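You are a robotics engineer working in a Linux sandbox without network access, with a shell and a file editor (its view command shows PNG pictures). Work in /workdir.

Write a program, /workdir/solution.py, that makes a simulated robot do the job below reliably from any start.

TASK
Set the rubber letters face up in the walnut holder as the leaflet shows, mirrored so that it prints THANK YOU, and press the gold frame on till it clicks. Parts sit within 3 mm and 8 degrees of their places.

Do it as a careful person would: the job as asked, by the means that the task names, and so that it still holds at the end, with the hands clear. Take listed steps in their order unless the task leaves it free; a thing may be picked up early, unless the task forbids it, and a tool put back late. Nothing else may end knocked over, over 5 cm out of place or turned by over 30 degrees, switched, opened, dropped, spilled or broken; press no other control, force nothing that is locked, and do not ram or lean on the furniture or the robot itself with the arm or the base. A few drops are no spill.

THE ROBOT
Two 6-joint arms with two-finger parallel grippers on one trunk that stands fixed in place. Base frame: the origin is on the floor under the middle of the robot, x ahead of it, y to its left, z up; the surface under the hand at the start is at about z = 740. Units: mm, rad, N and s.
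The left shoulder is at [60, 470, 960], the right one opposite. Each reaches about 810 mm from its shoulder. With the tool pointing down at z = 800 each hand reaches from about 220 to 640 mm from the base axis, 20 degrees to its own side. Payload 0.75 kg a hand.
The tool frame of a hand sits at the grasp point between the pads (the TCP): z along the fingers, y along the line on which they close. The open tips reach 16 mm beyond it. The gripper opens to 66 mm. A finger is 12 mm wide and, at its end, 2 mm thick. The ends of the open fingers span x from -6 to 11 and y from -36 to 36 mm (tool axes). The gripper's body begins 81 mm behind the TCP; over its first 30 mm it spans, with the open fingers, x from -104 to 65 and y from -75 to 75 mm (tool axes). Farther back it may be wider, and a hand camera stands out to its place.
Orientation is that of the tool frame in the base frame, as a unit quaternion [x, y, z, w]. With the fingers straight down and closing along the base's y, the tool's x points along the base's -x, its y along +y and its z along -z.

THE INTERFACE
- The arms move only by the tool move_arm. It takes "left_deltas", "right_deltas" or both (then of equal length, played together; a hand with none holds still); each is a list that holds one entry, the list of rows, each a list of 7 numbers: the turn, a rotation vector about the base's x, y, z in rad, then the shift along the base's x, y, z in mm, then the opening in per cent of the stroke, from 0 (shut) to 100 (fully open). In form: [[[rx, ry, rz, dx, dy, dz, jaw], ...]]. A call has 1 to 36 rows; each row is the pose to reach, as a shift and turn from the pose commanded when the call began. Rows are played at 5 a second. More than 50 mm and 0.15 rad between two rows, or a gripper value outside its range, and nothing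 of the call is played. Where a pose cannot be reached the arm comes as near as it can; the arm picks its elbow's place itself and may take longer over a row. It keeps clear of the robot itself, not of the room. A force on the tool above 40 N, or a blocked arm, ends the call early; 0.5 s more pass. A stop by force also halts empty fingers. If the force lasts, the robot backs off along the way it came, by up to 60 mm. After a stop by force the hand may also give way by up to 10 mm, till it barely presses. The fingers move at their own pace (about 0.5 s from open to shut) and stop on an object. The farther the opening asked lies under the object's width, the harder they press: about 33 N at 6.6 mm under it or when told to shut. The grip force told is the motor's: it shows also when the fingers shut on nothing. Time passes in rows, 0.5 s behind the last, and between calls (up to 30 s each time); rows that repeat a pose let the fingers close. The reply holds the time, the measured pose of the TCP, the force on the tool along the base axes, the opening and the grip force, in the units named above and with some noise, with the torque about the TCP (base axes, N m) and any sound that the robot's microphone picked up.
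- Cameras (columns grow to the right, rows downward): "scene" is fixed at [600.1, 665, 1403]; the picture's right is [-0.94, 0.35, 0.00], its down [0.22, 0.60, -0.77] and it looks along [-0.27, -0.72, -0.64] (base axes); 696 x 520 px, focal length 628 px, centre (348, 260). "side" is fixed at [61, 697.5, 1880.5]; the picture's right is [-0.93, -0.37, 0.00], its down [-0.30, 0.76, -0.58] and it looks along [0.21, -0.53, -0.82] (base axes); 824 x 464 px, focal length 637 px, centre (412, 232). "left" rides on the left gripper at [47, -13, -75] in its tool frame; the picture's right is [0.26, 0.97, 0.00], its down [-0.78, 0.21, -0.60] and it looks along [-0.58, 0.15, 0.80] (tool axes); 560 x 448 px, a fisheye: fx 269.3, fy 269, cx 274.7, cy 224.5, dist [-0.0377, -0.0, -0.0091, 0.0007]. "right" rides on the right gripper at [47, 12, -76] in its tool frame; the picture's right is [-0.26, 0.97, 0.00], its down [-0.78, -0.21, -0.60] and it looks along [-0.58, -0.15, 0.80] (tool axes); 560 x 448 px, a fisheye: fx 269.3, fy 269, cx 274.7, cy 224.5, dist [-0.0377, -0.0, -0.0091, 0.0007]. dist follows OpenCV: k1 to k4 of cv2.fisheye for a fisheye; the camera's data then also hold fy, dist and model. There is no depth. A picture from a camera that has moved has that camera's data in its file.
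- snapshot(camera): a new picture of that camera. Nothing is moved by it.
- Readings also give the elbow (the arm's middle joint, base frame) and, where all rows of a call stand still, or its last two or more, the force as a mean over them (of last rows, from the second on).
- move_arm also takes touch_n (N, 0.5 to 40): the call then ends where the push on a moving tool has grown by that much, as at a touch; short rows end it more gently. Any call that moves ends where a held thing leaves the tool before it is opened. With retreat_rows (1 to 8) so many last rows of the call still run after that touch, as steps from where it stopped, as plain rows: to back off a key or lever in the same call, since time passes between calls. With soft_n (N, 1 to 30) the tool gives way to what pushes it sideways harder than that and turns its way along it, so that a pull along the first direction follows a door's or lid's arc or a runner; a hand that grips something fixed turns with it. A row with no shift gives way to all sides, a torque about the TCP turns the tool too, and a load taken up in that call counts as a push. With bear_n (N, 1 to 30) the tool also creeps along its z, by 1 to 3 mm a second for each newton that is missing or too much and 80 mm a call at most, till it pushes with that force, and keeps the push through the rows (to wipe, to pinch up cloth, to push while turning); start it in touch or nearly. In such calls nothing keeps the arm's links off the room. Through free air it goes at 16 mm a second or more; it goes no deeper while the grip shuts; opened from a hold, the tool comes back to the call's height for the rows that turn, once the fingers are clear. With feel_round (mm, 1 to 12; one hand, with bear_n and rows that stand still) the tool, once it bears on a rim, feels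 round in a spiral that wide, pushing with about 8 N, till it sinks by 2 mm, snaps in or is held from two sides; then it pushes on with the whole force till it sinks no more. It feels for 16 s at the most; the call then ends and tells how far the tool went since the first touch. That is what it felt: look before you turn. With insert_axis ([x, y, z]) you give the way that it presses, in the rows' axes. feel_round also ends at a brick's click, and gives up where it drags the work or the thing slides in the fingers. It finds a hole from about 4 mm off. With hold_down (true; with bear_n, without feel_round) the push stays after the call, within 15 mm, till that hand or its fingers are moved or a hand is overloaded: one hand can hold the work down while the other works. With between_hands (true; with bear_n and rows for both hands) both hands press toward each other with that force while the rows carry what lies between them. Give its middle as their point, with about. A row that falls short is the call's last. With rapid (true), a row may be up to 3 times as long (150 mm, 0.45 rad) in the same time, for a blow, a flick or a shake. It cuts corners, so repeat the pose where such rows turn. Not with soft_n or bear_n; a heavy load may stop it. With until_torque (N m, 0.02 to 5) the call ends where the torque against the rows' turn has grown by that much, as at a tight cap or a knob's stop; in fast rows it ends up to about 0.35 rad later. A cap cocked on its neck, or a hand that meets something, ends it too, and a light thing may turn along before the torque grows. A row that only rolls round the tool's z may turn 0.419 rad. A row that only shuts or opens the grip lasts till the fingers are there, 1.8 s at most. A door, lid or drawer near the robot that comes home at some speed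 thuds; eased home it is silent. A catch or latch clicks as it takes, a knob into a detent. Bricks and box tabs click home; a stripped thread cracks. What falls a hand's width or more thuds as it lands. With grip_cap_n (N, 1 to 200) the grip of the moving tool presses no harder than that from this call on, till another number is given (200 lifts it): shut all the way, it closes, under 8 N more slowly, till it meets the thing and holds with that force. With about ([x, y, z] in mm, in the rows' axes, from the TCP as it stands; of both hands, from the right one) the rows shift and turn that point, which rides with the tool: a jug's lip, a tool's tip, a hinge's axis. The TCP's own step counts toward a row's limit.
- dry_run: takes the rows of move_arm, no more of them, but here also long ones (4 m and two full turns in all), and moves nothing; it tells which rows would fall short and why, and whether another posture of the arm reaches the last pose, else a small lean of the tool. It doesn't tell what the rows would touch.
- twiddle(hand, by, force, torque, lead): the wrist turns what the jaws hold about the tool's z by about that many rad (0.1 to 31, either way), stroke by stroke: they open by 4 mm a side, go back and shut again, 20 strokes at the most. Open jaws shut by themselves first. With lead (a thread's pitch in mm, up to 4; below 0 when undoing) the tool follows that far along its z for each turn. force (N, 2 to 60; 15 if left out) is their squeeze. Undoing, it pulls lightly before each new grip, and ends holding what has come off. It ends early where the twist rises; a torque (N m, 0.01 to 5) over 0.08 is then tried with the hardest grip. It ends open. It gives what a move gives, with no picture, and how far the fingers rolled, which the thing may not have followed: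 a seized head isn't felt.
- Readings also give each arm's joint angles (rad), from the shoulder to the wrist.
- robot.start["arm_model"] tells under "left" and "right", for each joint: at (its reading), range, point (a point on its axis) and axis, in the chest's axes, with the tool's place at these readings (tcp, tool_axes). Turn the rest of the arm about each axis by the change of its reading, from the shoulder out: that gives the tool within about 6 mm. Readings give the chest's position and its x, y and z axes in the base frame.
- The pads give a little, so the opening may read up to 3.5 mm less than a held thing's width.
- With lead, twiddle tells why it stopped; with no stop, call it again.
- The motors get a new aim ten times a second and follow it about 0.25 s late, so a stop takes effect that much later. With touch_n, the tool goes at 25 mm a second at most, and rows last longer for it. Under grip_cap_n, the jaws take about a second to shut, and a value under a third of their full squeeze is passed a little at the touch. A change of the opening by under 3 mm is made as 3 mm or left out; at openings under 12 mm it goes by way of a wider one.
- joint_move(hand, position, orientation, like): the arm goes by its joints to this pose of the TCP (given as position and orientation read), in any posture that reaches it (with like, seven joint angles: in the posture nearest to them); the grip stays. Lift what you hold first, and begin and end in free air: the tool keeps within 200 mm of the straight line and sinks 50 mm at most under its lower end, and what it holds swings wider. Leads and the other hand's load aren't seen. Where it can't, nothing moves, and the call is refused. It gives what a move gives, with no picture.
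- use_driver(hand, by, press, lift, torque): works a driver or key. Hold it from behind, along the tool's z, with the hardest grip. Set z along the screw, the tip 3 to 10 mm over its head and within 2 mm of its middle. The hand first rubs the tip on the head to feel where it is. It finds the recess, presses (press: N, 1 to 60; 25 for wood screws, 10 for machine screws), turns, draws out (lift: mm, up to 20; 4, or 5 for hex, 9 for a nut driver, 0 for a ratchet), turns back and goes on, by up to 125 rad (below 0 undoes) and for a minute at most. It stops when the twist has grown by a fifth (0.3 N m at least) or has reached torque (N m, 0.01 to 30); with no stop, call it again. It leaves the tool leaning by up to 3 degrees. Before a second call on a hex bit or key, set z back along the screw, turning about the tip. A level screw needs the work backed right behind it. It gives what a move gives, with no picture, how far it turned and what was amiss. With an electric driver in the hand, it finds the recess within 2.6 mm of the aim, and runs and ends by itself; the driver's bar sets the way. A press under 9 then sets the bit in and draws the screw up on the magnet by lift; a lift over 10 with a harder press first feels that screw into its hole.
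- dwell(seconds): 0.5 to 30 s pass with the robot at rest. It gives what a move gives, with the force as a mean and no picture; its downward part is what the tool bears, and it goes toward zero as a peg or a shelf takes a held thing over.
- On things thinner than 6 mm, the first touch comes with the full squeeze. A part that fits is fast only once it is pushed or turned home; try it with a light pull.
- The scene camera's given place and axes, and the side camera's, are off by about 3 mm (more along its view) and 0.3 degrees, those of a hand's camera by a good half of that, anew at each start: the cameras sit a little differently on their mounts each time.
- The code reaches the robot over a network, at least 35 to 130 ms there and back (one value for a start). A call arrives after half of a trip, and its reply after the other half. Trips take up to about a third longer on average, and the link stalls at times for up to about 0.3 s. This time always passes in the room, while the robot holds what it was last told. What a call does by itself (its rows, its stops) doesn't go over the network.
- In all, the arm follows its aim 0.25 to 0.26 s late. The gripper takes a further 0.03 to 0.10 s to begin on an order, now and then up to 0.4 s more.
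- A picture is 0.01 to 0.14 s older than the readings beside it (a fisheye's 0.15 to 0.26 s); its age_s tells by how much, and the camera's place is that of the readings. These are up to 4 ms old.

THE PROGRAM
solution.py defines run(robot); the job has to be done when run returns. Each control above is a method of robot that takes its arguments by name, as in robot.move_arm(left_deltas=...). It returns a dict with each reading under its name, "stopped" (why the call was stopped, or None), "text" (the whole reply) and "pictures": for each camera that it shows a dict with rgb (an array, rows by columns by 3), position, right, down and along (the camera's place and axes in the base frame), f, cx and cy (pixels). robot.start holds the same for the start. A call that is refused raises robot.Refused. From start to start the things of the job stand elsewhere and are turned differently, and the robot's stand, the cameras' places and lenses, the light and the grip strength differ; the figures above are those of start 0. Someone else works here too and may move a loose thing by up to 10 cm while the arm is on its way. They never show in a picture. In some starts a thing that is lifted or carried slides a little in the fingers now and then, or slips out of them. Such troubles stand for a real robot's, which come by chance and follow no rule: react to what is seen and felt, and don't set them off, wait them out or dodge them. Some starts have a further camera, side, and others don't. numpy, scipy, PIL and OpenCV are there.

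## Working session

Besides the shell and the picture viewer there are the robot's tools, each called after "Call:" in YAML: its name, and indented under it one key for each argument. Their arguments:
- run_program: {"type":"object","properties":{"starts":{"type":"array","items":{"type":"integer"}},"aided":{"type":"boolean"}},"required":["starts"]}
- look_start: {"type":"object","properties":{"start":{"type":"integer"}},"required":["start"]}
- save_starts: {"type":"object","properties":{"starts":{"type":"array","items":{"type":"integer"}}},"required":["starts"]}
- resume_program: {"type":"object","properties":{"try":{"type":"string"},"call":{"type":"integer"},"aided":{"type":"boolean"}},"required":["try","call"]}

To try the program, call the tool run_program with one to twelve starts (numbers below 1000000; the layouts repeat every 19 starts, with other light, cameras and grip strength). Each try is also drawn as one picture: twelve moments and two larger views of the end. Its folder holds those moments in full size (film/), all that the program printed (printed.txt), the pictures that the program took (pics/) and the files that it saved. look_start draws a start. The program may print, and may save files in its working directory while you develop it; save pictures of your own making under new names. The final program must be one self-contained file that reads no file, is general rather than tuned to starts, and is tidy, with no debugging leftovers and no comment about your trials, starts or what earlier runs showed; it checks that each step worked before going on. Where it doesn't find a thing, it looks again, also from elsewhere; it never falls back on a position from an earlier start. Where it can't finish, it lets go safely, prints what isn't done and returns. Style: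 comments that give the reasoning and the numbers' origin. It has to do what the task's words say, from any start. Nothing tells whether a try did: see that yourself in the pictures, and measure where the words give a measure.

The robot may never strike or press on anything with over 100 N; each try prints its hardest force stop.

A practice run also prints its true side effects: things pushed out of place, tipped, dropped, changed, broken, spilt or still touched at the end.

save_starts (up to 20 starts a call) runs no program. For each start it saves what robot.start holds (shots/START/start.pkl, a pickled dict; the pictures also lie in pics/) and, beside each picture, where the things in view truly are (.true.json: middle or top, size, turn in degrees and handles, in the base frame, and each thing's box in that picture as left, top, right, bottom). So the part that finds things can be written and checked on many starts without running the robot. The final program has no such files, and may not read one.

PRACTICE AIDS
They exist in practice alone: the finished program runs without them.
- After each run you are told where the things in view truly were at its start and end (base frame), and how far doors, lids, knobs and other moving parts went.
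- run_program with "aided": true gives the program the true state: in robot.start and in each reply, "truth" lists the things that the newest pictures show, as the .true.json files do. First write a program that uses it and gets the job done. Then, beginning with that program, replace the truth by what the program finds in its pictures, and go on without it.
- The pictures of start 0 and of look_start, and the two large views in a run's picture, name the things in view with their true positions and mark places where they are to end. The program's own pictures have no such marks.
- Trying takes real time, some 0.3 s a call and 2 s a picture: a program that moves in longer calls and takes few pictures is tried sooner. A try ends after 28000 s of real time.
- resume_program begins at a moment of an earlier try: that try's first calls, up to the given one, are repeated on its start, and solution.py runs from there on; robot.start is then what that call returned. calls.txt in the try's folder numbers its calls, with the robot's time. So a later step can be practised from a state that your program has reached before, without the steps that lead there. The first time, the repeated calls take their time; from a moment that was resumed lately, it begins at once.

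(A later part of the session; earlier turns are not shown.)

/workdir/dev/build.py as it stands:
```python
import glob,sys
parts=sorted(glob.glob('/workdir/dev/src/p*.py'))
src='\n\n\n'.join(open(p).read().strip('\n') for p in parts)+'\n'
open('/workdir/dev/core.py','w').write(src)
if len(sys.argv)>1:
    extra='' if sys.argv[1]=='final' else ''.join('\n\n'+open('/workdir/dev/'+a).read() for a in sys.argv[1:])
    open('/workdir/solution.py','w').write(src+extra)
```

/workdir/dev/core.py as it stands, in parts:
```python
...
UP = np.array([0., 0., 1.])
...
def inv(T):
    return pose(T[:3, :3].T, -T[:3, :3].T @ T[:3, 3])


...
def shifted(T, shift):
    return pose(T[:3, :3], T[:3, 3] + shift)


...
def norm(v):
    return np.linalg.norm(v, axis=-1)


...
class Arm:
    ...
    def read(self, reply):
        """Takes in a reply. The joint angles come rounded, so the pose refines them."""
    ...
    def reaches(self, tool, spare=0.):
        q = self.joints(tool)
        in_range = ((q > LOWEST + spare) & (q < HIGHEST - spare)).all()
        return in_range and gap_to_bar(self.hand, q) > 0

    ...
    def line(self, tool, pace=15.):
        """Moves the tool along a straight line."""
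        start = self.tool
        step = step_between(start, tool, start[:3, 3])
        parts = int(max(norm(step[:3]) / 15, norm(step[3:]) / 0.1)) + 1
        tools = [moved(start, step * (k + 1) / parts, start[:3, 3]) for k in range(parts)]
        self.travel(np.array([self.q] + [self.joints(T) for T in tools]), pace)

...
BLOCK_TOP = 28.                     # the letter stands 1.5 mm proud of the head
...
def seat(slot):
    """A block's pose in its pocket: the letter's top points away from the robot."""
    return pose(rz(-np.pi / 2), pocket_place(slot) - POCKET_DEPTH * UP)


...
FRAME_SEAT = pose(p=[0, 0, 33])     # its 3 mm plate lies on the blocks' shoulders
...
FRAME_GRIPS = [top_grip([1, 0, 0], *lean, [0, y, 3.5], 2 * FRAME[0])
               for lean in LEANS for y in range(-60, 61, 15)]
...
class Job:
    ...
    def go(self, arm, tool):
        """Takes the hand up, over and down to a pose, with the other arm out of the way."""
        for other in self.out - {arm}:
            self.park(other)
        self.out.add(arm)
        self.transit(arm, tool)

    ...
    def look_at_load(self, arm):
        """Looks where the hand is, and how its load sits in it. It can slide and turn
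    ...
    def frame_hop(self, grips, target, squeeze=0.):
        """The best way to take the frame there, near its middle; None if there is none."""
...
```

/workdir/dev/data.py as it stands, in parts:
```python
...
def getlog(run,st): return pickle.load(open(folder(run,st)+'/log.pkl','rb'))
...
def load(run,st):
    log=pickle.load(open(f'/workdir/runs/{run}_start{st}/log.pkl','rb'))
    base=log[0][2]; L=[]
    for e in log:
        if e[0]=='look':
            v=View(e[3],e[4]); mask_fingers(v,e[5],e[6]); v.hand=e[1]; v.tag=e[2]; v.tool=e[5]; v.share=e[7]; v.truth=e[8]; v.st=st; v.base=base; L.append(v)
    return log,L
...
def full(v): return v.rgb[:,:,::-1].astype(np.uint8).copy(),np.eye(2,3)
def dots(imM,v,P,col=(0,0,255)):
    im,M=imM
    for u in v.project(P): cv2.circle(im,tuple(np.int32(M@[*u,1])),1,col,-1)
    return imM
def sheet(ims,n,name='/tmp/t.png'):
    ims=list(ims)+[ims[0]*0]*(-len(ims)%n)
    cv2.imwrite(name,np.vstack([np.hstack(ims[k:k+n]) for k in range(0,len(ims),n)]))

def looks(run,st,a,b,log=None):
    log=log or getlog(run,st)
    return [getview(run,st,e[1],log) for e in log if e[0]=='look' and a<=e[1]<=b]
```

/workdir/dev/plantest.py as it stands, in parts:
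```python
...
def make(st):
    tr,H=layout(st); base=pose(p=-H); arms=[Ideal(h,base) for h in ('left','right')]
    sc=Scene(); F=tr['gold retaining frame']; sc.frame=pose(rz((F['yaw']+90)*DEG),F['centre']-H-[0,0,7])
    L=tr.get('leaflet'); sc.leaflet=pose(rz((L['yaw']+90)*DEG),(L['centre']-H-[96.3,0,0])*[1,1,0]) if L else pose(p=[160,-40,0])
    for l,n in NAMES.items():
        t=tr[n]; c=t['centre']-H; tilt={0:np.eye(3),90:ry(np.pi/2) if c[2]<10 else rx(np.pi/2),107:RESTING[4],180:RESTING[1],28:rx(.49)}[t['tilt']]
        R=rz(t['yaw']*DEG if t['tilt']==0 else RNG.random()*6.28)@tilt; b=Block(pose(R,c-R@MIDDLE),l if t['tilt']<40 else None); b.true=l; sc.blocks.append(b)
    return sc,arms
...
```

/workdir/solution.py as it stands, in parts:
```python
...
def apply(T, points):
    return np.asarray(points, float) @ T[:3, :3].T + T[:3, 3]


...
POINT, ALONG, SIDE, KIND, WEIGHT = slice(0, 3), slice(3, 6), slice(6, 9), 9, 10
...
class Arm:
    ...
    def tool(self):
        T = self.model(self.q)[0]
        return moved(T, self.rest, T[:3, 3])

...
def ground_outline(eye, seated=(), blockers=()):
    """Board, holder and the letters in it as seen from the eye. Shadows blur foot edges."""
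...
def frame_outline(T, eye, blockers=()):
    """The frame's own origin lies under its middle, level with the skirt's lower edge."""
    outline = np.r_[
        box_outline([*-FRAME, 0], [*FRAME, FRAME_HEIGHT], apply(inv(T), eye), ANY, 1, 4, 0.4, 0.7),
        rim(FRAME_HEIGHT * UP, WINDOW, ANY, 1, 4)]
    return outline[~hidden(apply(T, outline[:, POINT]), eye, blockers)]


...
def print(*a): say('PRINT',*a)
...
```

View /tmp/t.png

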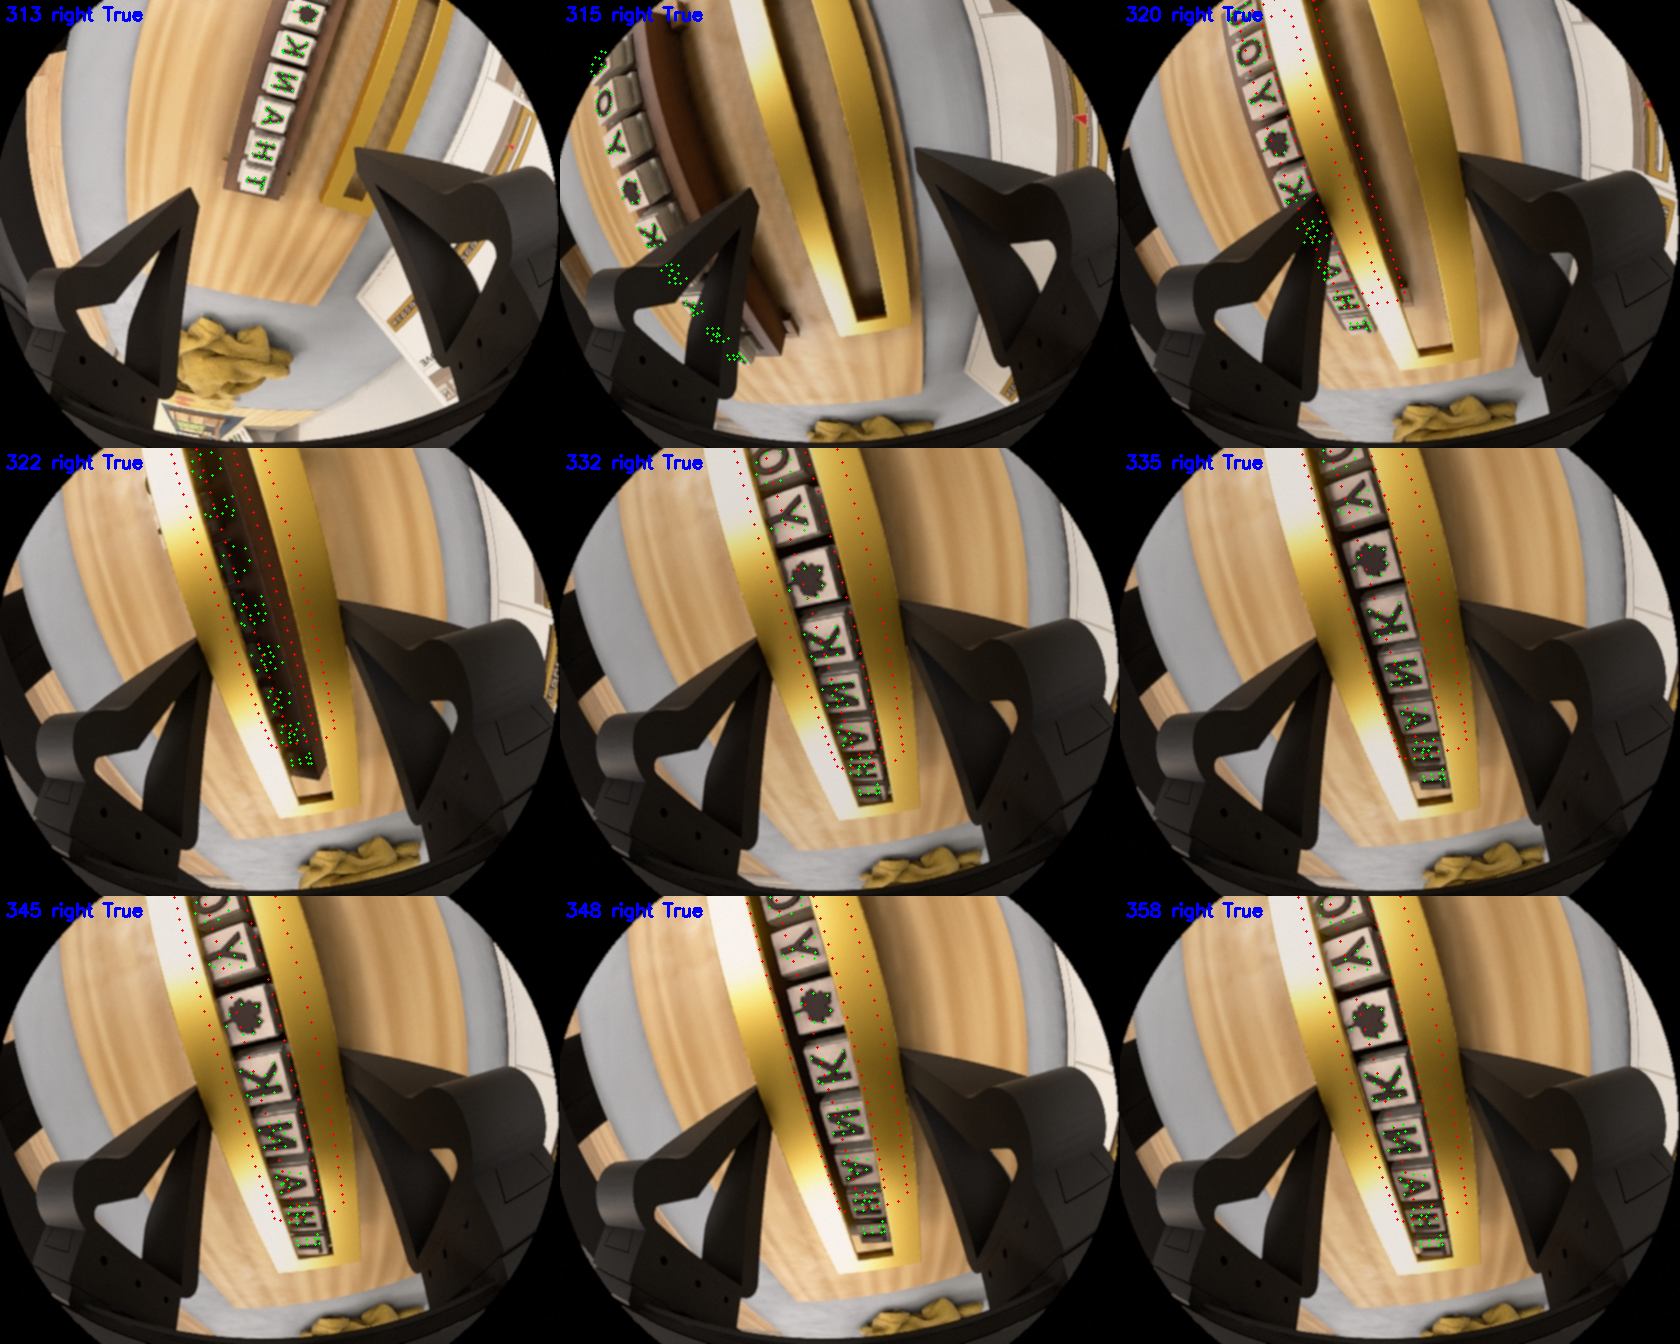

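```bash
cd /workdir; sed -n 760,886p solution.py; sed -n 314,336p runs/036_start286/calls.txt; cd dev; cat > z1.py <<'E'
from data import *
log=getlog('036',286)
for e in log:
    if e[0]=='play' and 316<=e[1]<=336: print(e[1],'from',(e[3]*1000).round(),'n',len(e[4]),'goal',(e[4][-1]*1000).round(),'miss',((e[6]-e[4][-1])*1000).round(),'tool',e[7][:3,3].round(1),'F',e[8])
V=looks('036',286,320,336,log)
ims=[]
for v in V:
    im=full(v)
    T=v.tool@v.G
    dots(im,v,apply(T,frame_outline(T,v.eye,[])[::2,POINT]),(0,0,255))
    dots(im,v,ground_outline(v.eye,set(range(9)))[::2,POINT],(0,255,0))
    cv2.putText(im[0],f'{v.n} {v.hand} {v.placed}',(5,20),0,.6,(255,0,0),2); ims.append(cv2.resize(im[0],None,fx=1.4,fy=1.4))
    print(v.n,[(k,t['centre'],t['tilt']) for k,t in v.truth.items() if 'holder' in k or 'frame' in k or 'board' in k or 'k block' in k])
sheet(ims[:4],2)
E
python3 z1.py
```

```text
    def correct(self, tool):
        """Takes this as the tool's true pose, for the moves up to the next picture."""
        T = self.model(self.q)[0]
        self.rest = step_between(T, tool, T[:3, 3])

    def view(self):
        """A picture from the hand's camera, placed by the model, with the fingers masked."""
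        view = View(snapshot(self.robot, self.hand), self.tool @ self.mount)
        mask_fingers(view, self.tool, self.width)
        return view

    # ------------------------------------------------------------ moving

    def rebase(self):
        """Rows count from the last command, which is unknown at the start and after a
        stop. A joint move to where the hand already is makes it known."""
        aim = self.q - lag(self.hand, self.q)[1]
        T = chain(self.hand, aim)[0]
        try:
            self.read(self.robot.joint_move(
                hand=self.hand, position=T[:3, 3].tolist(),
                orientation=Rotation.from_matrix(T[:3, :3]).as_quat().tolist(),
                like=list(self.reply[self.hand + "_joint angles"])))
            self.aim = aim
        except self.robot.Refused:
            self.aim = self.q           # a stop leaves the command at the measured pose

    def send(self, aims, **options):
        """Plays the joints' aims as rows, 36 to a call unless it would turn by over pi."""
        while aims:
            start, rows = chain(self.hand, self.aim)[0], []
            for aim in aims[:36]:
                step = step_between(start, chain(self.hand, aim)[0], start[:3, 3])
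                rows.append([*step[3:].tolist(), *step[:3].tolist(), 100 * self.jaw / STROKE])
                if norm(step[3:]) > 2.8:
                    break
            self.read(self.robot.move_arm(**{self.hand + "_deltas": [rows]}, **options))
            self.aim, aims = aim, aims[len(rows):]
            if self.reply["stopped"] or "short" in self.reply["text"]:
                self.aim = None
                raise Trouble(f"the {self.hand} arm was stopped "
                              f"({self.reply['stopped'] or 'a row fell short'})")

    def play(self, goals, hold=1):
        """Leads the readings through the goals, a row each, and holds the last for so
        many rows. A joint that is not to move keeps its aim."""
        if self.aim is None:
            self.rebase()
        aims, last, way = [self.aim], self.q, np.zeros(6, int)
        for goal in goals:
            going = np.abs(goal - last) > 4e-4
            way = np.where(going, np.sign(goal - last), way)
            last = np.where(going, goal, last)
            aim = np.where(going, goal - np.where(way > 0, *lag(self.hand, goal)), aims[-1])
            step = step_between(*(chain(self.hand, q)[0] for q in (aims[-1], aim)),
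                                chain(self.hand, aim)[0][:3, 3])
            rows = int(max(norm(step[:3]) / 45, norm(step[3:]) / 0.14)) + 1   # a row's limits
            aims += list(np.linspace(aims[-1], aim, rows + 1)[1:])
        self.send(aims[1:] + aims[-1:] * hold)

    def travel(self, corners, pace=28.):
        """Moves by straight lines in the joints, at most `pace` mm a row, easing in and
        out. A turn counts by the way of the hand's farthest part, 230 mm off."""
        length = [0.]
        for a, b in zip(corners, corners[1:]):
            T, points, axes = chain(self.hand, (a + b) / 2)
            step = jacobian(points, axes, T[:3, 3]) @ (b - a)
            length.append(length[-1] + max(norm(step[:3]), 230 * norm(step[3:]), 1e-3))
        rows = int(1.25 * length[-1] / pace) + 1
        speed = np.minimum(np.minimum(np.arange(rows), np.arange(rows)[::-1]) + 1, 3)
        along = np.cumsum(speed) / speed.sum() * length[-1]
        self.play(np.array([np.interp(along, length, q) for q in corners.T]).T)

    def line(self, tool, pace=15.):
        """Moves the tool along a straight line."""
        start = self.tool
        step = step_between(start, tool, start[:3, 3])
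        parts = int(max(norm(step[:3]) / 15, norm(step[3:]) / 0.1)) + 1
        tools = [moved(start, step * (k + 1) / parts, start[:3, 3]) for k in range(parts)]
        self.travel(np.array([self.q] + [self.joints(T) for T in tools]), pace)

    def wrist_turn(self, point, shift, yaw=0.):
        """The turn of the wrist alone that shifts a point of the tool sideways. The wrist
        has the least friction, and 1 mm costs it only 0.3 degrees of lean."""
        T, points, axes = chain(self.hand, self.q + self.errors[:6])
        J = jacobian(points, axes, apply(T, point))[:, 3:]
        wanted = np.r_[self.base[:3, :3].T @ [*shift[:2], 0], 0, 0, yaw]
        weight = np.array([1, 1, 0.1, 10, 10, 100])     # height and lean count little
        turn = np.linalg.lstsq(J * weight[:, None], wanted * weight, rcond=None)[0]
        return np.r_[0, 0, 0, turn]

    def trim(self, point, tool, length=0.):
        """By the wrist, brings a point of the tool over its place at this tool pose to
        0.25 mm, and as well the end of a load of this length. Such small turns fall
        about 0.25 mm short."""
        for _ in range(3):
            miss = step_between(self.tool, tool, apply(self.tool, point))
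            if max(norm(miss[:2]), abs(miss[5]) * length) < 0.25:
                break
            shift = miss[:2] + 0.25 * unit(miss[:2])
            self.play([self.q + self.wrist_turn(point, shift, miss[5] * bool(length))], hold=0)

    def push(self, point, newtons):
        """Bears down with a point of the tool that touches, then eases off. Each joint is
        aimed past its place by what it yields to that force, so the point stays put."""
        T, points, axes = chain(self.hand, self.q)
        torque = -newtons * jacobian(points, axes, apply(T, point))[2] / 1000
        shares = [*np.linspace(0, 1, 7)[1:], 1, 1, 1, 1, 0.5, 0]
        self.send([self.aim + share * YIELD * torque for share in shares])

    def set_jaw(self, width):
        """Opens or shuts the fingers and waits until they are at rest."""
        if self.aim is None:
            self.rebase()
        self.jaw = width
        for _ in range(4):
            before = self.width
            self.send([self.aim] * 2)
            if abs(self.width - width) < 1.5 or abs(self.width - before) < 0.4:
                break


# ---------------------------------------------------------------- board and holder

BOARD_BOX = box([*-BOARD, 0], [*BOARD, BOARD_TOP])
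HOLDER_BOX = box([*-HOLDER, BOARD_TOP], [*HOLDER, HOLDER_TOP])

314 648.7 s move_arm
315 648.8 s snapshot
316 650.8 s move_arm
317 652.5 s move_arm
318 653.5 s move_arm
319 655.2 s move_arm
320 655.3 s snapshot
321 658.6 s move_arm
322 658.6 s snapshot
323 661.6 s move_arm
324 662.3 s move_arm
325 663.1 s move_arm
326 663.8 s move_arm
327 665.6 s move_arm
328 666.3 s move_arm
329 667.1 s move_arm
330 667.8 s move_arm
331 670.2 s move_arm
332 670.2 s snapshot
333 672.5 s move_arm
334 673.7 s move_arm
335 673.7 s snapshot
336 676.6 s move_arm
316 from [ 683. 1022.  791.  147. 1239. 2281.] n 5 goal [ 687. 1057.  814.  139. 1177. 2290.] miss [-3.  6. -5.  3.  6. -5.] tool [85.9 -7.7 26.5] F [-0.5, -1.4, 3.7]
319 from [ 684. 1062.  811.  140. 1180. 2286.] n 4 goal [ 735.  830. 1076.  130. 1135. 2336.] miss [ -4.   1.  10.   3. -10.  -5.] tool [45.2 -9.1 78.3] F [13.5, 12.5, -3.9]
321 from [ 732.  831. 1086.  133. 1125. 2331.] n 8 goal [ 795.  733. 1304.  129. 1003. 2383.] miss [-12. -22.   5.  -3.  -6.   5.] tool [  7.5 -10.3  82.2] F [10.4, 5.6, 1.9]
323 from [ 782.  711. 1308.  126.  997. 2388.] n 5 goal [ 813.  767. 1240.   84. 1065. 2425.] miss [-1. -4.  7. -1. -8.  0.] tool [ 0.8 -4.4 70.1] F [-6.2, -7.4, 2.5]
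324 from [ 812.  763. 1247.   83. 1056. 2425.] n 1 goal [ 812.  763. 1247.   88. 1057. 2421.] miss [ 0.  5. -4.  2.  0. -5.] tool [ 0.1 -3.5 68.4] F [-9.3, -10.8, 0.8]
325 from [ 812.  769. 1244.   90. 1058. 2417.] n 1 goal [ 812.  769. 1244.   85. 1058. 2423.] miss [ 0.  1. -0.  4. -1. -6.] tool [ 0.1 -3.4 68. ] F [-1.9, -2.3, 1.5]
326 from [ 812.  770. 1243.   90. 1058. 2417.] n 1 goal [ 812.  770. 1243.   85. 1058. 2423.] miss [ 0.  0. -0.  5. -1. -6.] tool [ 0.1 -3.3 68. ] F [-6.8, -6.1, 0.5]
327 from [ 812.  770. 1243.   90. 1058. 2417.] n 5 goal [ 812.  782. 1247.   90. 1041. 2415.] miss [ 1. -9. -0.  4.  0. -5.] tool [ 0.2 -1.4 65.4] F [0.7, 1.4, 12.2]
328 from [ 813.  773. 1247.   94. 1041. 2411.] n 1 goal [ 813.  773. 1247.   70. 1062. 2431.] miss [  4.   0.  -0.  15. -11.  -1.] tool [-1.3 -2.4 65.2] F [1.9, 3.6, 9.6]
329 from [ 817.  773. 1246.   85. 1050. 2430.] n 1 goal [ 817.  773. 1246.   60. 1062. 2439.] miss [  3.  -0.  -0.  15. -10.  -3.] tool [-1.5 -2.6 65.2] F [4.1, 7.4, 9.7]
330 from [ 820.  773. 1246.   75. 1052. 2436.] n 1 goal [ 820.  773. 1246.   51. 1062. 2446.] miss [  2.  -0.  -0.  17. -10.  -3.] tool [-1.5 -2.7 65.2] F [-2.8, 2.4, 9.0]
331 from [ 822.  773. 1246.   68. 1052. 2443.] n 8 goal [ 804.  757. 1316.  116.  962. 2396.] miss [  2. -15.  -4.   4.   3.  -2.] tool [-0.8 -2.9 65. ] F [6.8, 7.3, 1.9]
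333 from [ 806.  742. 1312.  120.  966. 2394.] n 2 goal [ 806.  713. 1302.  118. 1006. 2399.] miss [-1. -0.  6. -4. -8.  4.] tool [ 4.6 -2.5 81.3] F [1.4, 2.0, -7.2]
334 from [ 805.  713. 1307.  114.  998. 2403.] n 2 goal [ 804.  701. 1364.  120.  941. 2388.] miss [-2.  5. -1. -1. -0.  5.] tool [ 1.1 -8.  70. ] F [10.1, 10.2, -4.9]
336 from [ 802.  706. 1363.  120.  941. 2393.] n 5 goal [ 784.  683. 1421.  180.  871. 2326.] miss [-1.  1. -5. -0.  7.  2.] tool [  0.9 -10.4  69.5] F [8.5, 9.0, -3.6]
320 [('letter k block', [419.0, -65.0, 782.0], 0), ('gold retaining frame', [464.0, -67.0, 809.0], 0), ('walnut stamp holder', [420.0, -65.0, 765.0], 0), ('letter stamp board', [420.0, -65.0, 749.0], 0)]
322 [('letter k block', [406.0, -65.0, 789.0], 28), ('gold retaining frame', [426.0, -68.0, 811.0], 2), ('walnut stamp holder', [414.0, -64.0, 773.0], 27), ('letter stamp board', [420.0, -65.0, 749.0], 0)]
332 [('letter k block', [417.0, -65.0, 786.0], 11), ('gold retaining frame', [418.0, -60.0, 795.0], 2), ('walnut stamp holder', [421.0, -65.0, 769.0], 11), ('letter stamp board', [420.0, -65.0, 749.0], 0)]
335 [('letter k block', [417.0, -65.0, 786.0], 11), ('gold retaining frame', [415.0, -66.0, 800.0], 2), ('walnut stamp holder', [421.0, -65.0, 769.0], 11), ('letter stamp board', [420.0, -65.0, 749.0], 0)]
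```

View /tmp/t.png

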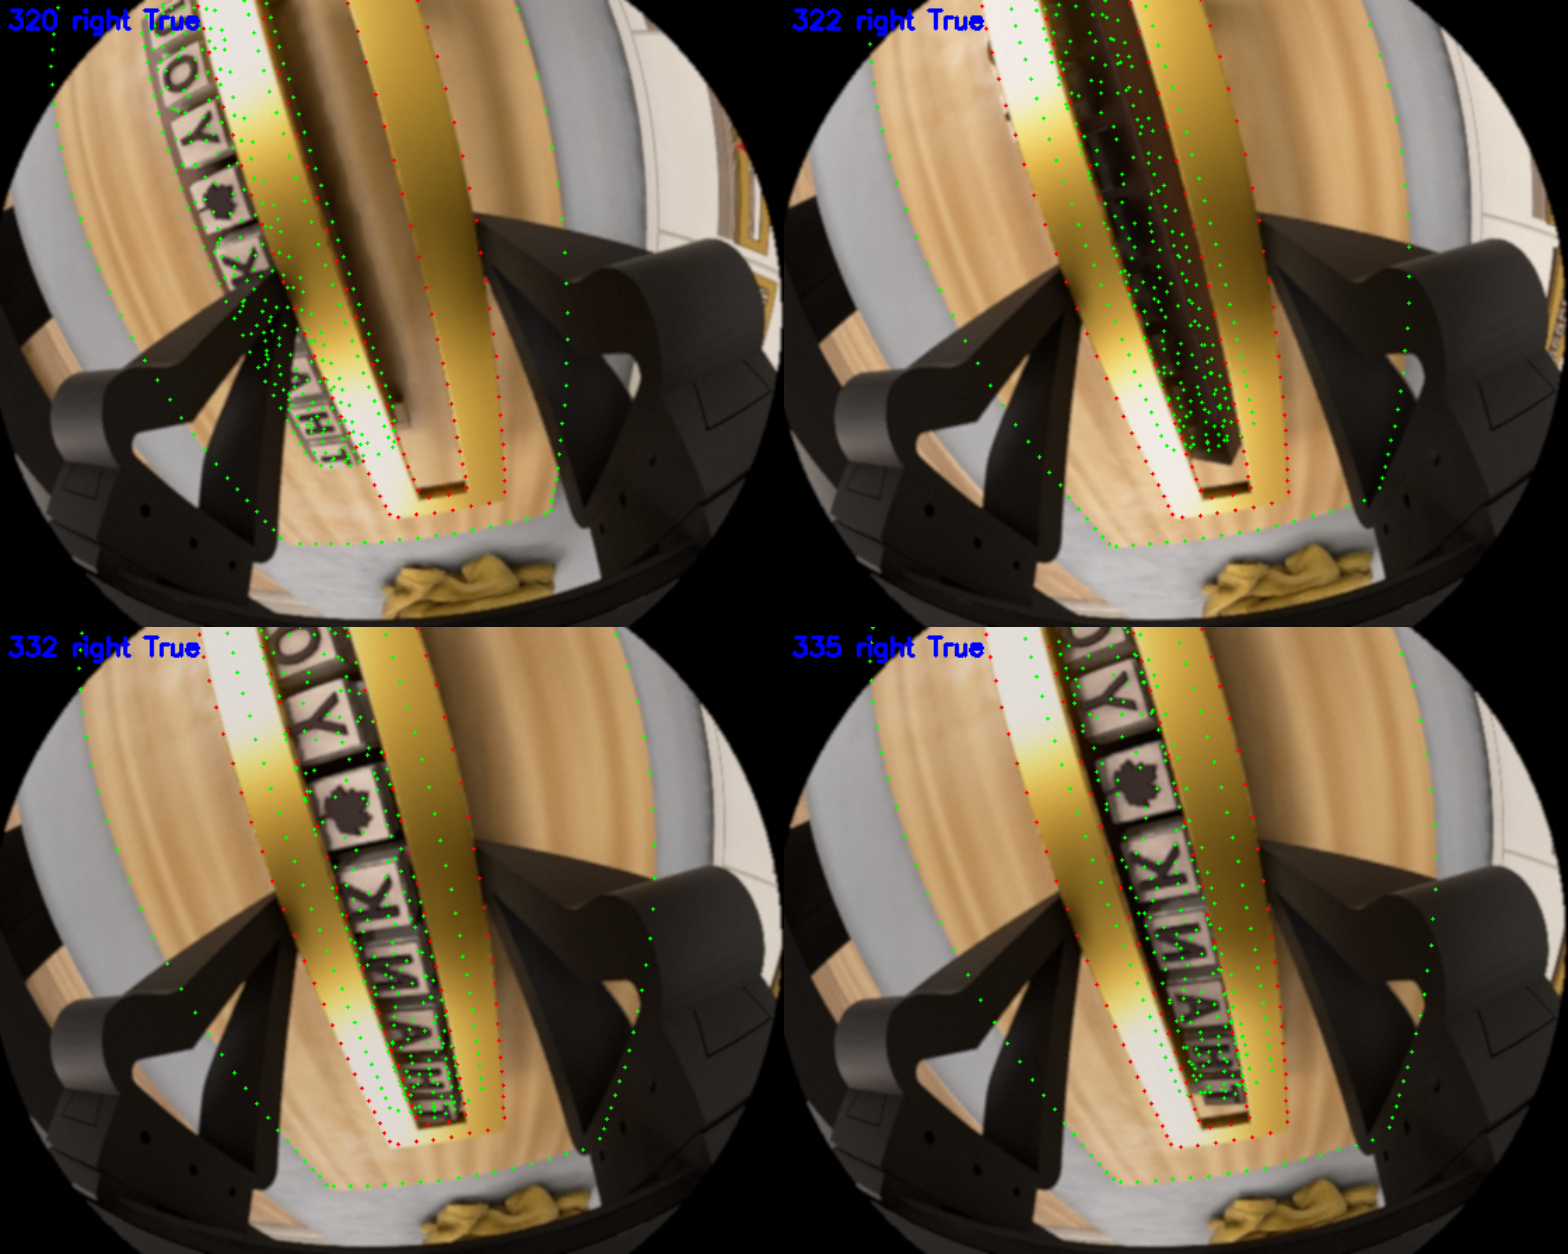

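```bash
cd /workdir/dev; cat > z2.py <<'E'
from data import *
import os
n=0
for d in sorted(glob.glob('/workdir/runs/03[16]_start*')+glob.glob('/workdir/runs/02[1-4]_start*')):
    if not os.path.exists(d+'/log.pkl'): continue
    log=pickle.load(open(d+'/log.pkl','rb')); bad=[]; h0=b0=None; mh=mb=0
    for e in log:
        if e[0]=='look' and len(e)>9 and isinstance(e[9],dict):
            h=e[9].get('walnut stamp holder'); b=e[9].get('letter stamp board')
            if h and b:
                if h0 is None: h0,b0=np.array(h['centre']),np.array(b['centre'])
                mh=max(mh,norm(np.array(h['centre'])-h0)); mb=max(mb,norm(np.array(b['centre'])-b0))
                if h['tilt']>1: bad.append((e[1],h['tilt']))
    if h0 is not None:
        n+=1
        if bad or mh>2.5: print(d.split('/')[-1],'holder moved %.0f board %.0f'%(mh,mb),bad)
print(n,'logs')
E
python3 z2.py; grep -n "def lay_frame" -A 26 src/pa_job.py
```

```text
036_start286 holder moved 10 board 0 [(322, 27), (332, 11), (335, 11), (345, 11), (348, 11), (358, 11), (361, 11), (371, 11), (374, 11), (384, 9), (387, 11)]
036_start299 holder moved 1 board 0 [(347, 3)]
28 logs
437:    def lay_frame(self):
438-        """Lays the frame over the letters and lets it down onto their shoulders."""
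439-        scene, T = self.scene, self.scene.frame
440-        hop = self.frame_hop(FRAME_GRIPS, FRAME_SEAT)
441-        if hop is None:
442-            return self.drag_frame()
443-        arm, load, target = hop.arm, FrameLoad(hop.grip), hop.target
444-        for each in self.arms:
445-            each.clicks = 0
446-        self.pick(arm, load, T, scene.blockers(without=T), [hop.grip.width])
447-        scene.frame = None
448-        # From beside the holder, one picture shows the frame and all that it will hide.
449-        self.go(arm, shifted(target, [np.copysign(45, T[0, 3]), 0, 32]) @ inv(load.G))
450-        self.look_at_load(arm)
451-        for end in (1, -1) * 3:
452-            arm.line(shifted(target, 22 * UP) @ inv(load.G), pace=8)
453-            self.look_at_frame(arm)
454-            self.hook(arm, target, end)
455-            if self.look_at_frame(arm) < 4.5:   # at 7 mm its skirt would stand on the holder
456-                break
457-            arm.line(shifted(arm.tool, 18 * UP))
458-        else:
459-            raise Trouble("the frame does not go over the letters")
460-        scene.frame, self.presses = self.release(arm), 0
461-
462-    def look_at_frame(self, arm):
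463-        """Tells how high the held frame is above its seat."""
```

```bash
cd /workdir; awk '$1>=325' runs/036_start299/out.txt | cut -c1-200; cd dev; python3 - <<'E'
from data import *
log=getlog('036',299)
for e in log:
    if e[0]=='play' and 330<=e[1]<=350: print(e[1],'n',len(e[4]),'miss',((e[6]-e[4][-1])*1000).round(),'tool',e[7][:3,3].round(1),'F',e[8])
    if e[0]=='look' and e[1]>=330: print('  look',e[1],[(k[:6],t['centre'],t['tilt']) for k,t in e[9].items() if 'holder' in k or 'frame' in k])
# true height of the frame's lower edge beside the holder, all logs
import os
for d in sorted(glob.glob('/workdir/runs/03[16]_start*')):
    log=pickle.load(open(d+'/log.pkl','rb')); out=[]
    for e in log:
        if e[0]=='look' and e[8] is not None:
            f=e[9].get('gold retaining frame'); h=e[9].get('walnut stamp holder')
            if f and h and f['centre'][2]>790 and abs(abs(f['centre'][0]-h['centre'][0])-45)<8: out.append(f['foot_top_z'][0]-740)
    print(d[-12:],out,end='; ')
E
```

```text
327 holder [] (array([86.6, -0.4, 11. ]), inf)
333      shut on 49.9
333   picked: calls 6 grip [ 1.7 -0.  -0.1] [ 0.  0. -0.] w 49.9
335   load [ 0.5  0.4 -0.1] [ 0.   0.8 -0.2]
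337   load [-1.1  0.   0.5] [-0.  -0.4  0.1]
337   frame h 20.2 [ 0.3 -2.3 60. ] [-0.  -0.3  0.1] true [ 0. -3. 62.] 3 [793.0, 810.0]
347      look left placed 3.3
347   load [-0.2  0.1 -0.4] [0.1 0.6 0.1]
347   frame h 2.4 [-0.7  0.1 41.9] [-0.1 -0.6  0.1] true [ 1.  0. 42.] 3 [774.0, 791.0]
349 laid [-0.6  0.  34.9] 2.4
356    SOUND heard: snap
356   push 18 [ 1.1 -0.5 56. ] [-7.0, 10.6, 9.6]
357 pressed 8
362 holder [] (array([ 0.2,  0.1, 33.8]), np.float64(1.2))
365 PRINT The stamp is set and closed.
365 END cpu 117
  look 330 [('gold r', [505.0, 35.0, 757.0], 0), ('walnut', [420.0, 36.0, 765.0], 0)]
331 n 5 miss [-4. -4.  6.  7. -6. -2.] tool [85.  -1.3 31. ] F [-11.5, 9.8, 5.8]
334 n 4 miss [-1.  4. -5.  4. -1. -1.] tool [46.  -2.7 86. ] F [14.5, -12.9, -4.7]
  look 335 [('gold r', [465.0, 34.0, 812.0], 3), ('walnut', [420.0, 36.0, 765.0], 0)]
336 n 8 miss [-3.  5. -9. 10.  6. -8.] tool [-0.2 -3.2 76.2] F [11.8, -11.3, -3.7]
  look 337 [('gold r', [420.0, 33.0, 802.0], 3), ('walnut', [420.0, 36.0, 765.0], 0)]
338 n 4 miss [-1.  4. -7.  4.  4. -4.] tool [ 0.   1.1 73.7] F [8.5, -10.3, -5.3]
339 n 1 miss [  0.  -2.   3.  12.   1. -14.] tool [-0.3  3.9 72.9] F [9.5, -9.4, -5.9]
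340 n 1 miss [-0. -1.  1.  6.  4. -7.] tool [-0.8  2.8 73.5] F [10.8, -11.2, -3.6]
341 n 1 miss [ 0. -0. -0.  5.  6. -7.] tool [-0.7  2.8 73.6] F [4.6, -6.8, -6.0]
342 n 7 miss [ 2.  3. -3.  1.  4.  5.] tool [-0.3  3.6 62.8] F [0.5, -0.5, 3.8]
343 n 1 miss [ 0.  3.  0.  9.  3. -7.] tool [-0.1  0.4 62.5] F [0.6, -1.8, 2.7]
344 n 1 miss [ 0.  0. -0.  8.  5. -5.] tool [-0.3  0.1 62.5] F [-1.7, 2.3, 2.8]
345 n 1 miss [-0.  0. -0. 10.  5. -6.] tool [-0.3  0.1 62.4] F [-2.6, 3.0, 2.2]
346 n 8 miss [ 5. -4.  3. -3. -2.  2.] tool [ 1.5 -2.4 55. ] F [-9.0, 11.6, 4.6]
  look 347 [('gold r', [421.0, 35.0, 782.0], 3), ('walnut', [420.0, 35.0, 766.0], 3)]
349 n 3 miss [-1. -3.  2.  6. -3. -3.] tool [-2.6 -3.5 84.2] F [1.0, 0.0, -6.3]
  look 352 [('gold r', [420.0, 35.0, 781.0], 0), ('walnut', [421.0, 35.0, 765.0], 0)]
  look 359 [('gold r', [421.0, 34.0, 780.0], 0), ('walnut', [421.0, 34.0, 765.0], 0)]
  look 362 [('gold r', [421.0, 34.0, 780.0], 0), ('walnut', [421.0, 34.0, 765.0], 0)]
031_start224 [63.0]; 031_start225 [62.0]; 031_start226 [61.0]; 031_start227 [65.0]; 031_start228 [64.0]; 031_start229 [64.0]; 031_start230 [66.0]; 031_start231 [65.0]; 031_start232 [65.0]; 031_start233 [64.0]; 031_start234 [64.0]; 031_start235 [63.0]; 036_start285 [65.0]; 036_start286 [61.0, 61.0]; 036_start288 [65.0]; 036_start291 [63.0]; 036_start292 [60.0]; 036_start293 [66.0]; 036_start295 [65.0]; 036_start296 [63.0]; 036_start298 [65.0]; 036_start299 [62.0]; 036_start301 [64.0]; 036_start303 [66.0]; 
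```

```bash
cd /workdir/dev; python3 - <<'E'
p='src/pa_job.py'; s=open(p).read()
old='''        # From beside the holder, one picture shows the frame and all that it will hide.
        self.go(arm, shifted(target, [np.copysign(45, T[0, 3]), 0, 32]) @ inv(load.G))
        self.look_at_load(arm)
'''
new='''        # From beside the holder, one picture shows the frame and all that it will hide.
        # It crosses level, 15 mm above the letters, as the arm may land 5 mm low and the
        # frame may slide: a skirt that caught them would tip the holder.
        above = shifted(target, (seat(0)[2, 3] + BLOCK_TOP + 15 - target[2, 3]) * UP)
        self.go(arm, shifted(above, [np.copysign(45, T[0, 3]), 0, 0]) @ inv(load.G))
        self.look_at_load(arm)
        arm.line(above @ inv(load.G), pace=8)
'''
assert s.count(old)==1; open(p,'w').write(s.replace(old,new))
E
python3 build.py; python3 - <<'E'
from core import *
print(seat(0)[2,3],BLOCK_TOP,FRAME_SEAT[2,3], seat(0)[2, 3] + BLOCK_TOP + 15 - FRAME_SEAT[2,3])
E
cat > z3.py <<'E'
# is the higher crossing within reach on all layouts?
from plantest import *
for st in range(19):
    sc,arms=make(st); sc.blocks=[]; sc.seated=set(range(9)); j=Job.__new__(Job); j.scene,j.arms=sc,arms; r=[]
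    for k in range(4):
        h=j.frame_hop(FRAME_GRIPS,FRAME_SEAT)
        r.append(None if h is None else all(h.arm.reaches(shifted(h.target,[x,0,38])@h.grip.tool,0.03) for x in (0,45,-45)))
    print(st,r,end='; ')
E
python3 z3.py
python3 - <<'E'
# true heights of a carried block's foot on its last sideways stretch, from the logs
from data import *
lo=[]
for d in sorted(glob.glob('/workdir/runs/036_start*')):
    log=pickle.load(open(d+'/log.pkl','rb')); prev=None
    for e in log:
        if e[0]=='look':
            if e[8] is not None and (prev is None):
                T=e[4]@e[8]
                if abs(T[0,3])<8 and T[2,2]>.9: lo.append((round(T[2,3]),round(norm(T[:2,3]-min((seat(k)[:2,3] for k in range(9)),key=lambda p:norm(p-T[:2,3]))),1)))
            prev=e[8]
print(); print(sorted(lo)[:8],len(lo),'max side miss',max(x[1] for x in lo))
E
```

```text
28.0 28.0 33.0 38.0
0 [True, True, True, True]; 1 [True, True, True, True]; 2 [True, True, True, True]; 3 [True, True, True, True]; 4 [True, True, True, True]; 5 [True, True, True, True]; 6 [True, True, True, True]; 7 [True, True, True, True]; 8 [True, True, True, True]; 9 [True, True, True, True]; 10 [True, True, True, True]; 11 [True, True, True, True]; 12 [True, True, True, True]; 13 [True, True, True, True]; 14 [True, True, True, True]; 15 [True, True, True, True]; 16 [True, True, True, True]; 17 [True, True, True, True]; 18 [True, True, True, True]; 
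[(58, np.float64(1.0)), (58, np.float64(1.1)), (59, np.float64(0.3)), (59, np.float64(0.9)), (59, np.float64(0.9)), (59, np.float64(1.0)), (59, np.float64(1.1)), (59, np.float64(1.2))] 108 max side miss 3.2
```

```bash
cd /workdir/dev; python3 build.py final; cp ../solution.py solution_037.py; awk 'length>100{print FNR}' ../solution.py; python3 -m pyflakes ../solution.py 2>&1 | head; diff solution_035.py ../solution.py
```

```text
python3.13: No module named pyflakes
1414a1415
> ELBOW_ROOM = 55.                    # two half blocks, 30 mm, and an open finger between them
1480,1485c1481,1483
<     def waiting(self):
<         """The loose blocks in the order of work. One that lies on the holder is in the
<         way and comes first; those that are hard to take or to read come last."""
<         def rank(block):
<             slot = LETTERS.index(block.letter) if block.letter else len(LETTERS)
<             return block.middle[2] < HOLDER_TOP, self.misses(block), slot
---
>     def missing(self):
>         """The letters still to be set, in the leaflet's order."""
>         return [letter for slot, letter in enumerate(LETTERS) if slot not in self.seated]
1487,1488c1485,1509
<         loose = [block for block in self.blocks if rank(block)[2] not in self.seated]
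<         return sorted(loose, key=rank)
---
>     @property
>     def due(self):
>         """The only letter that may go in now: the leaflet has them set from right to left."""
>         return next(iter(self.missing()), None)
> 
>     def loose(self):
>         return [block for block in self.blocks if block.letter in (*self.missing(), None)]
> 
>     def waiting(self):
>         """The blocks to work on: any that is in the way on the holder, and then the letter
>         that is due or, till that is found, those not yet read. Of these, the one that was
>         handled last comes first, unless it is hard to take."""
>         wanted = self.due if self.block(self.due) else None
>         return sorted((block for block in self.loose()[::-1]
>                        if block.middle[2] > HOLDER_TOP or block.letter == wanted),
>                       key=lambda block: (block.middle[2] < HOLDER_TOP, self.misses(block)))
> 
>     def crowding(self):
>         """The other blocks that may be in the fingers' way to those; the nearest first."""
>         def gap(block):
>             return min((norm(block.middle - other.middle) for other in waiting), default=np.inf)
> 
>         waiting = self.waiting()
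>         return sorted((block for block in self.loose()
>                        if block not in waiting and gap(block) < ELBOW_ROOM), key=gap)
1708c1729,1730
<         """Free places on the board, best where both arms reach: midway between them."""
---
>         """Free places on the board, best where both arms reach: midway between them.
>         None crowds a block that is waiting."""
1710a1733,1735
>         for other in self.scene.waiting():
>             if other is not self.block:
>                 spots = spots[norm(spots - other.middle) > ELBOW_ROOM + 10]
1750c1775
<         """Into the pocket if that can be done; else onto a spot from which it can; else
---
>         """If it is due, into its pocket, or onto a spot from which it gets there; else
1762c1787
<         if self.block.letter:
---
>         if self.block.letter == self.scene.due:
2165,2166c2190,2192
<         """Makes one hop toward getting a block into its pocket. Tight grips are for when
<         no block has an easy one, and at last the fingers may nudge a neighbour aside."""
---
>         """Makes one hop toward getting the letter that is due into its pocket. If no easy
>         grip fits, its neighbours are taken aside. Tight grips are for when that does not
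>         help, and at last the fingers may nudge a neighbour away."""
2168c2194
<         if scene.doubtful and len(scene.waiting()) < len(self.missing()):
---
>         if scene.doubtful and len(scene.loose()) < len(scene.missing()):
2172c2198
<             for block in scene.waiting():
---
>             for block in scene.waiting() + scene.crowding():
2180c2206
<         raise Trouble("no grip fits a block" if scene.waiting() else "a block does not show")
---
>         raise Trouble("no grip fits a block" if scene.waiting() else f"{scene.due} does not show")
2233c2259,2262
<         self.go(arm, shifted(target, [np.copysign(45, T[0, 3]), 0, 32]) @ inv(load.G))
---
>         # It crosses level, 15 mm above the letters, as the arm may land 5 mm low and the
>         # frame may slide: a skirt that caught them would tip the holder.
>         above = shifted(target, (seat(0)[2, 3] + BLOCK_TOP + 15 - target[2, 3]) * UP)
>         self.go(arm, shifted(above, [np.copysign(45, T[0, 3]), 0, 0]) @ inv(load.G))
2234a2264
>         arm.line(above @ inv(load.G), pace=8)
2284,2286d2313
<     def missing(self):
<         return [slot for slot in range(9) if slot not in self.scene.seated]
< 
2290c2317
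<         if self.missing():
---
>         if scene.missing():
2292c2319
<             if not self.missing():
---
>             if not scene.missing():
2312c2339
<                 if self.clicked() and not self.missing():
---
>                 if self.clicked() and not self.scene.missing():
2334c2361
<         return ([f"set the {LETTERS[slot]}" for slot in self.missing()]
---
>         return ([f"set the {letter}" for letter in self.scene.missing()]
```

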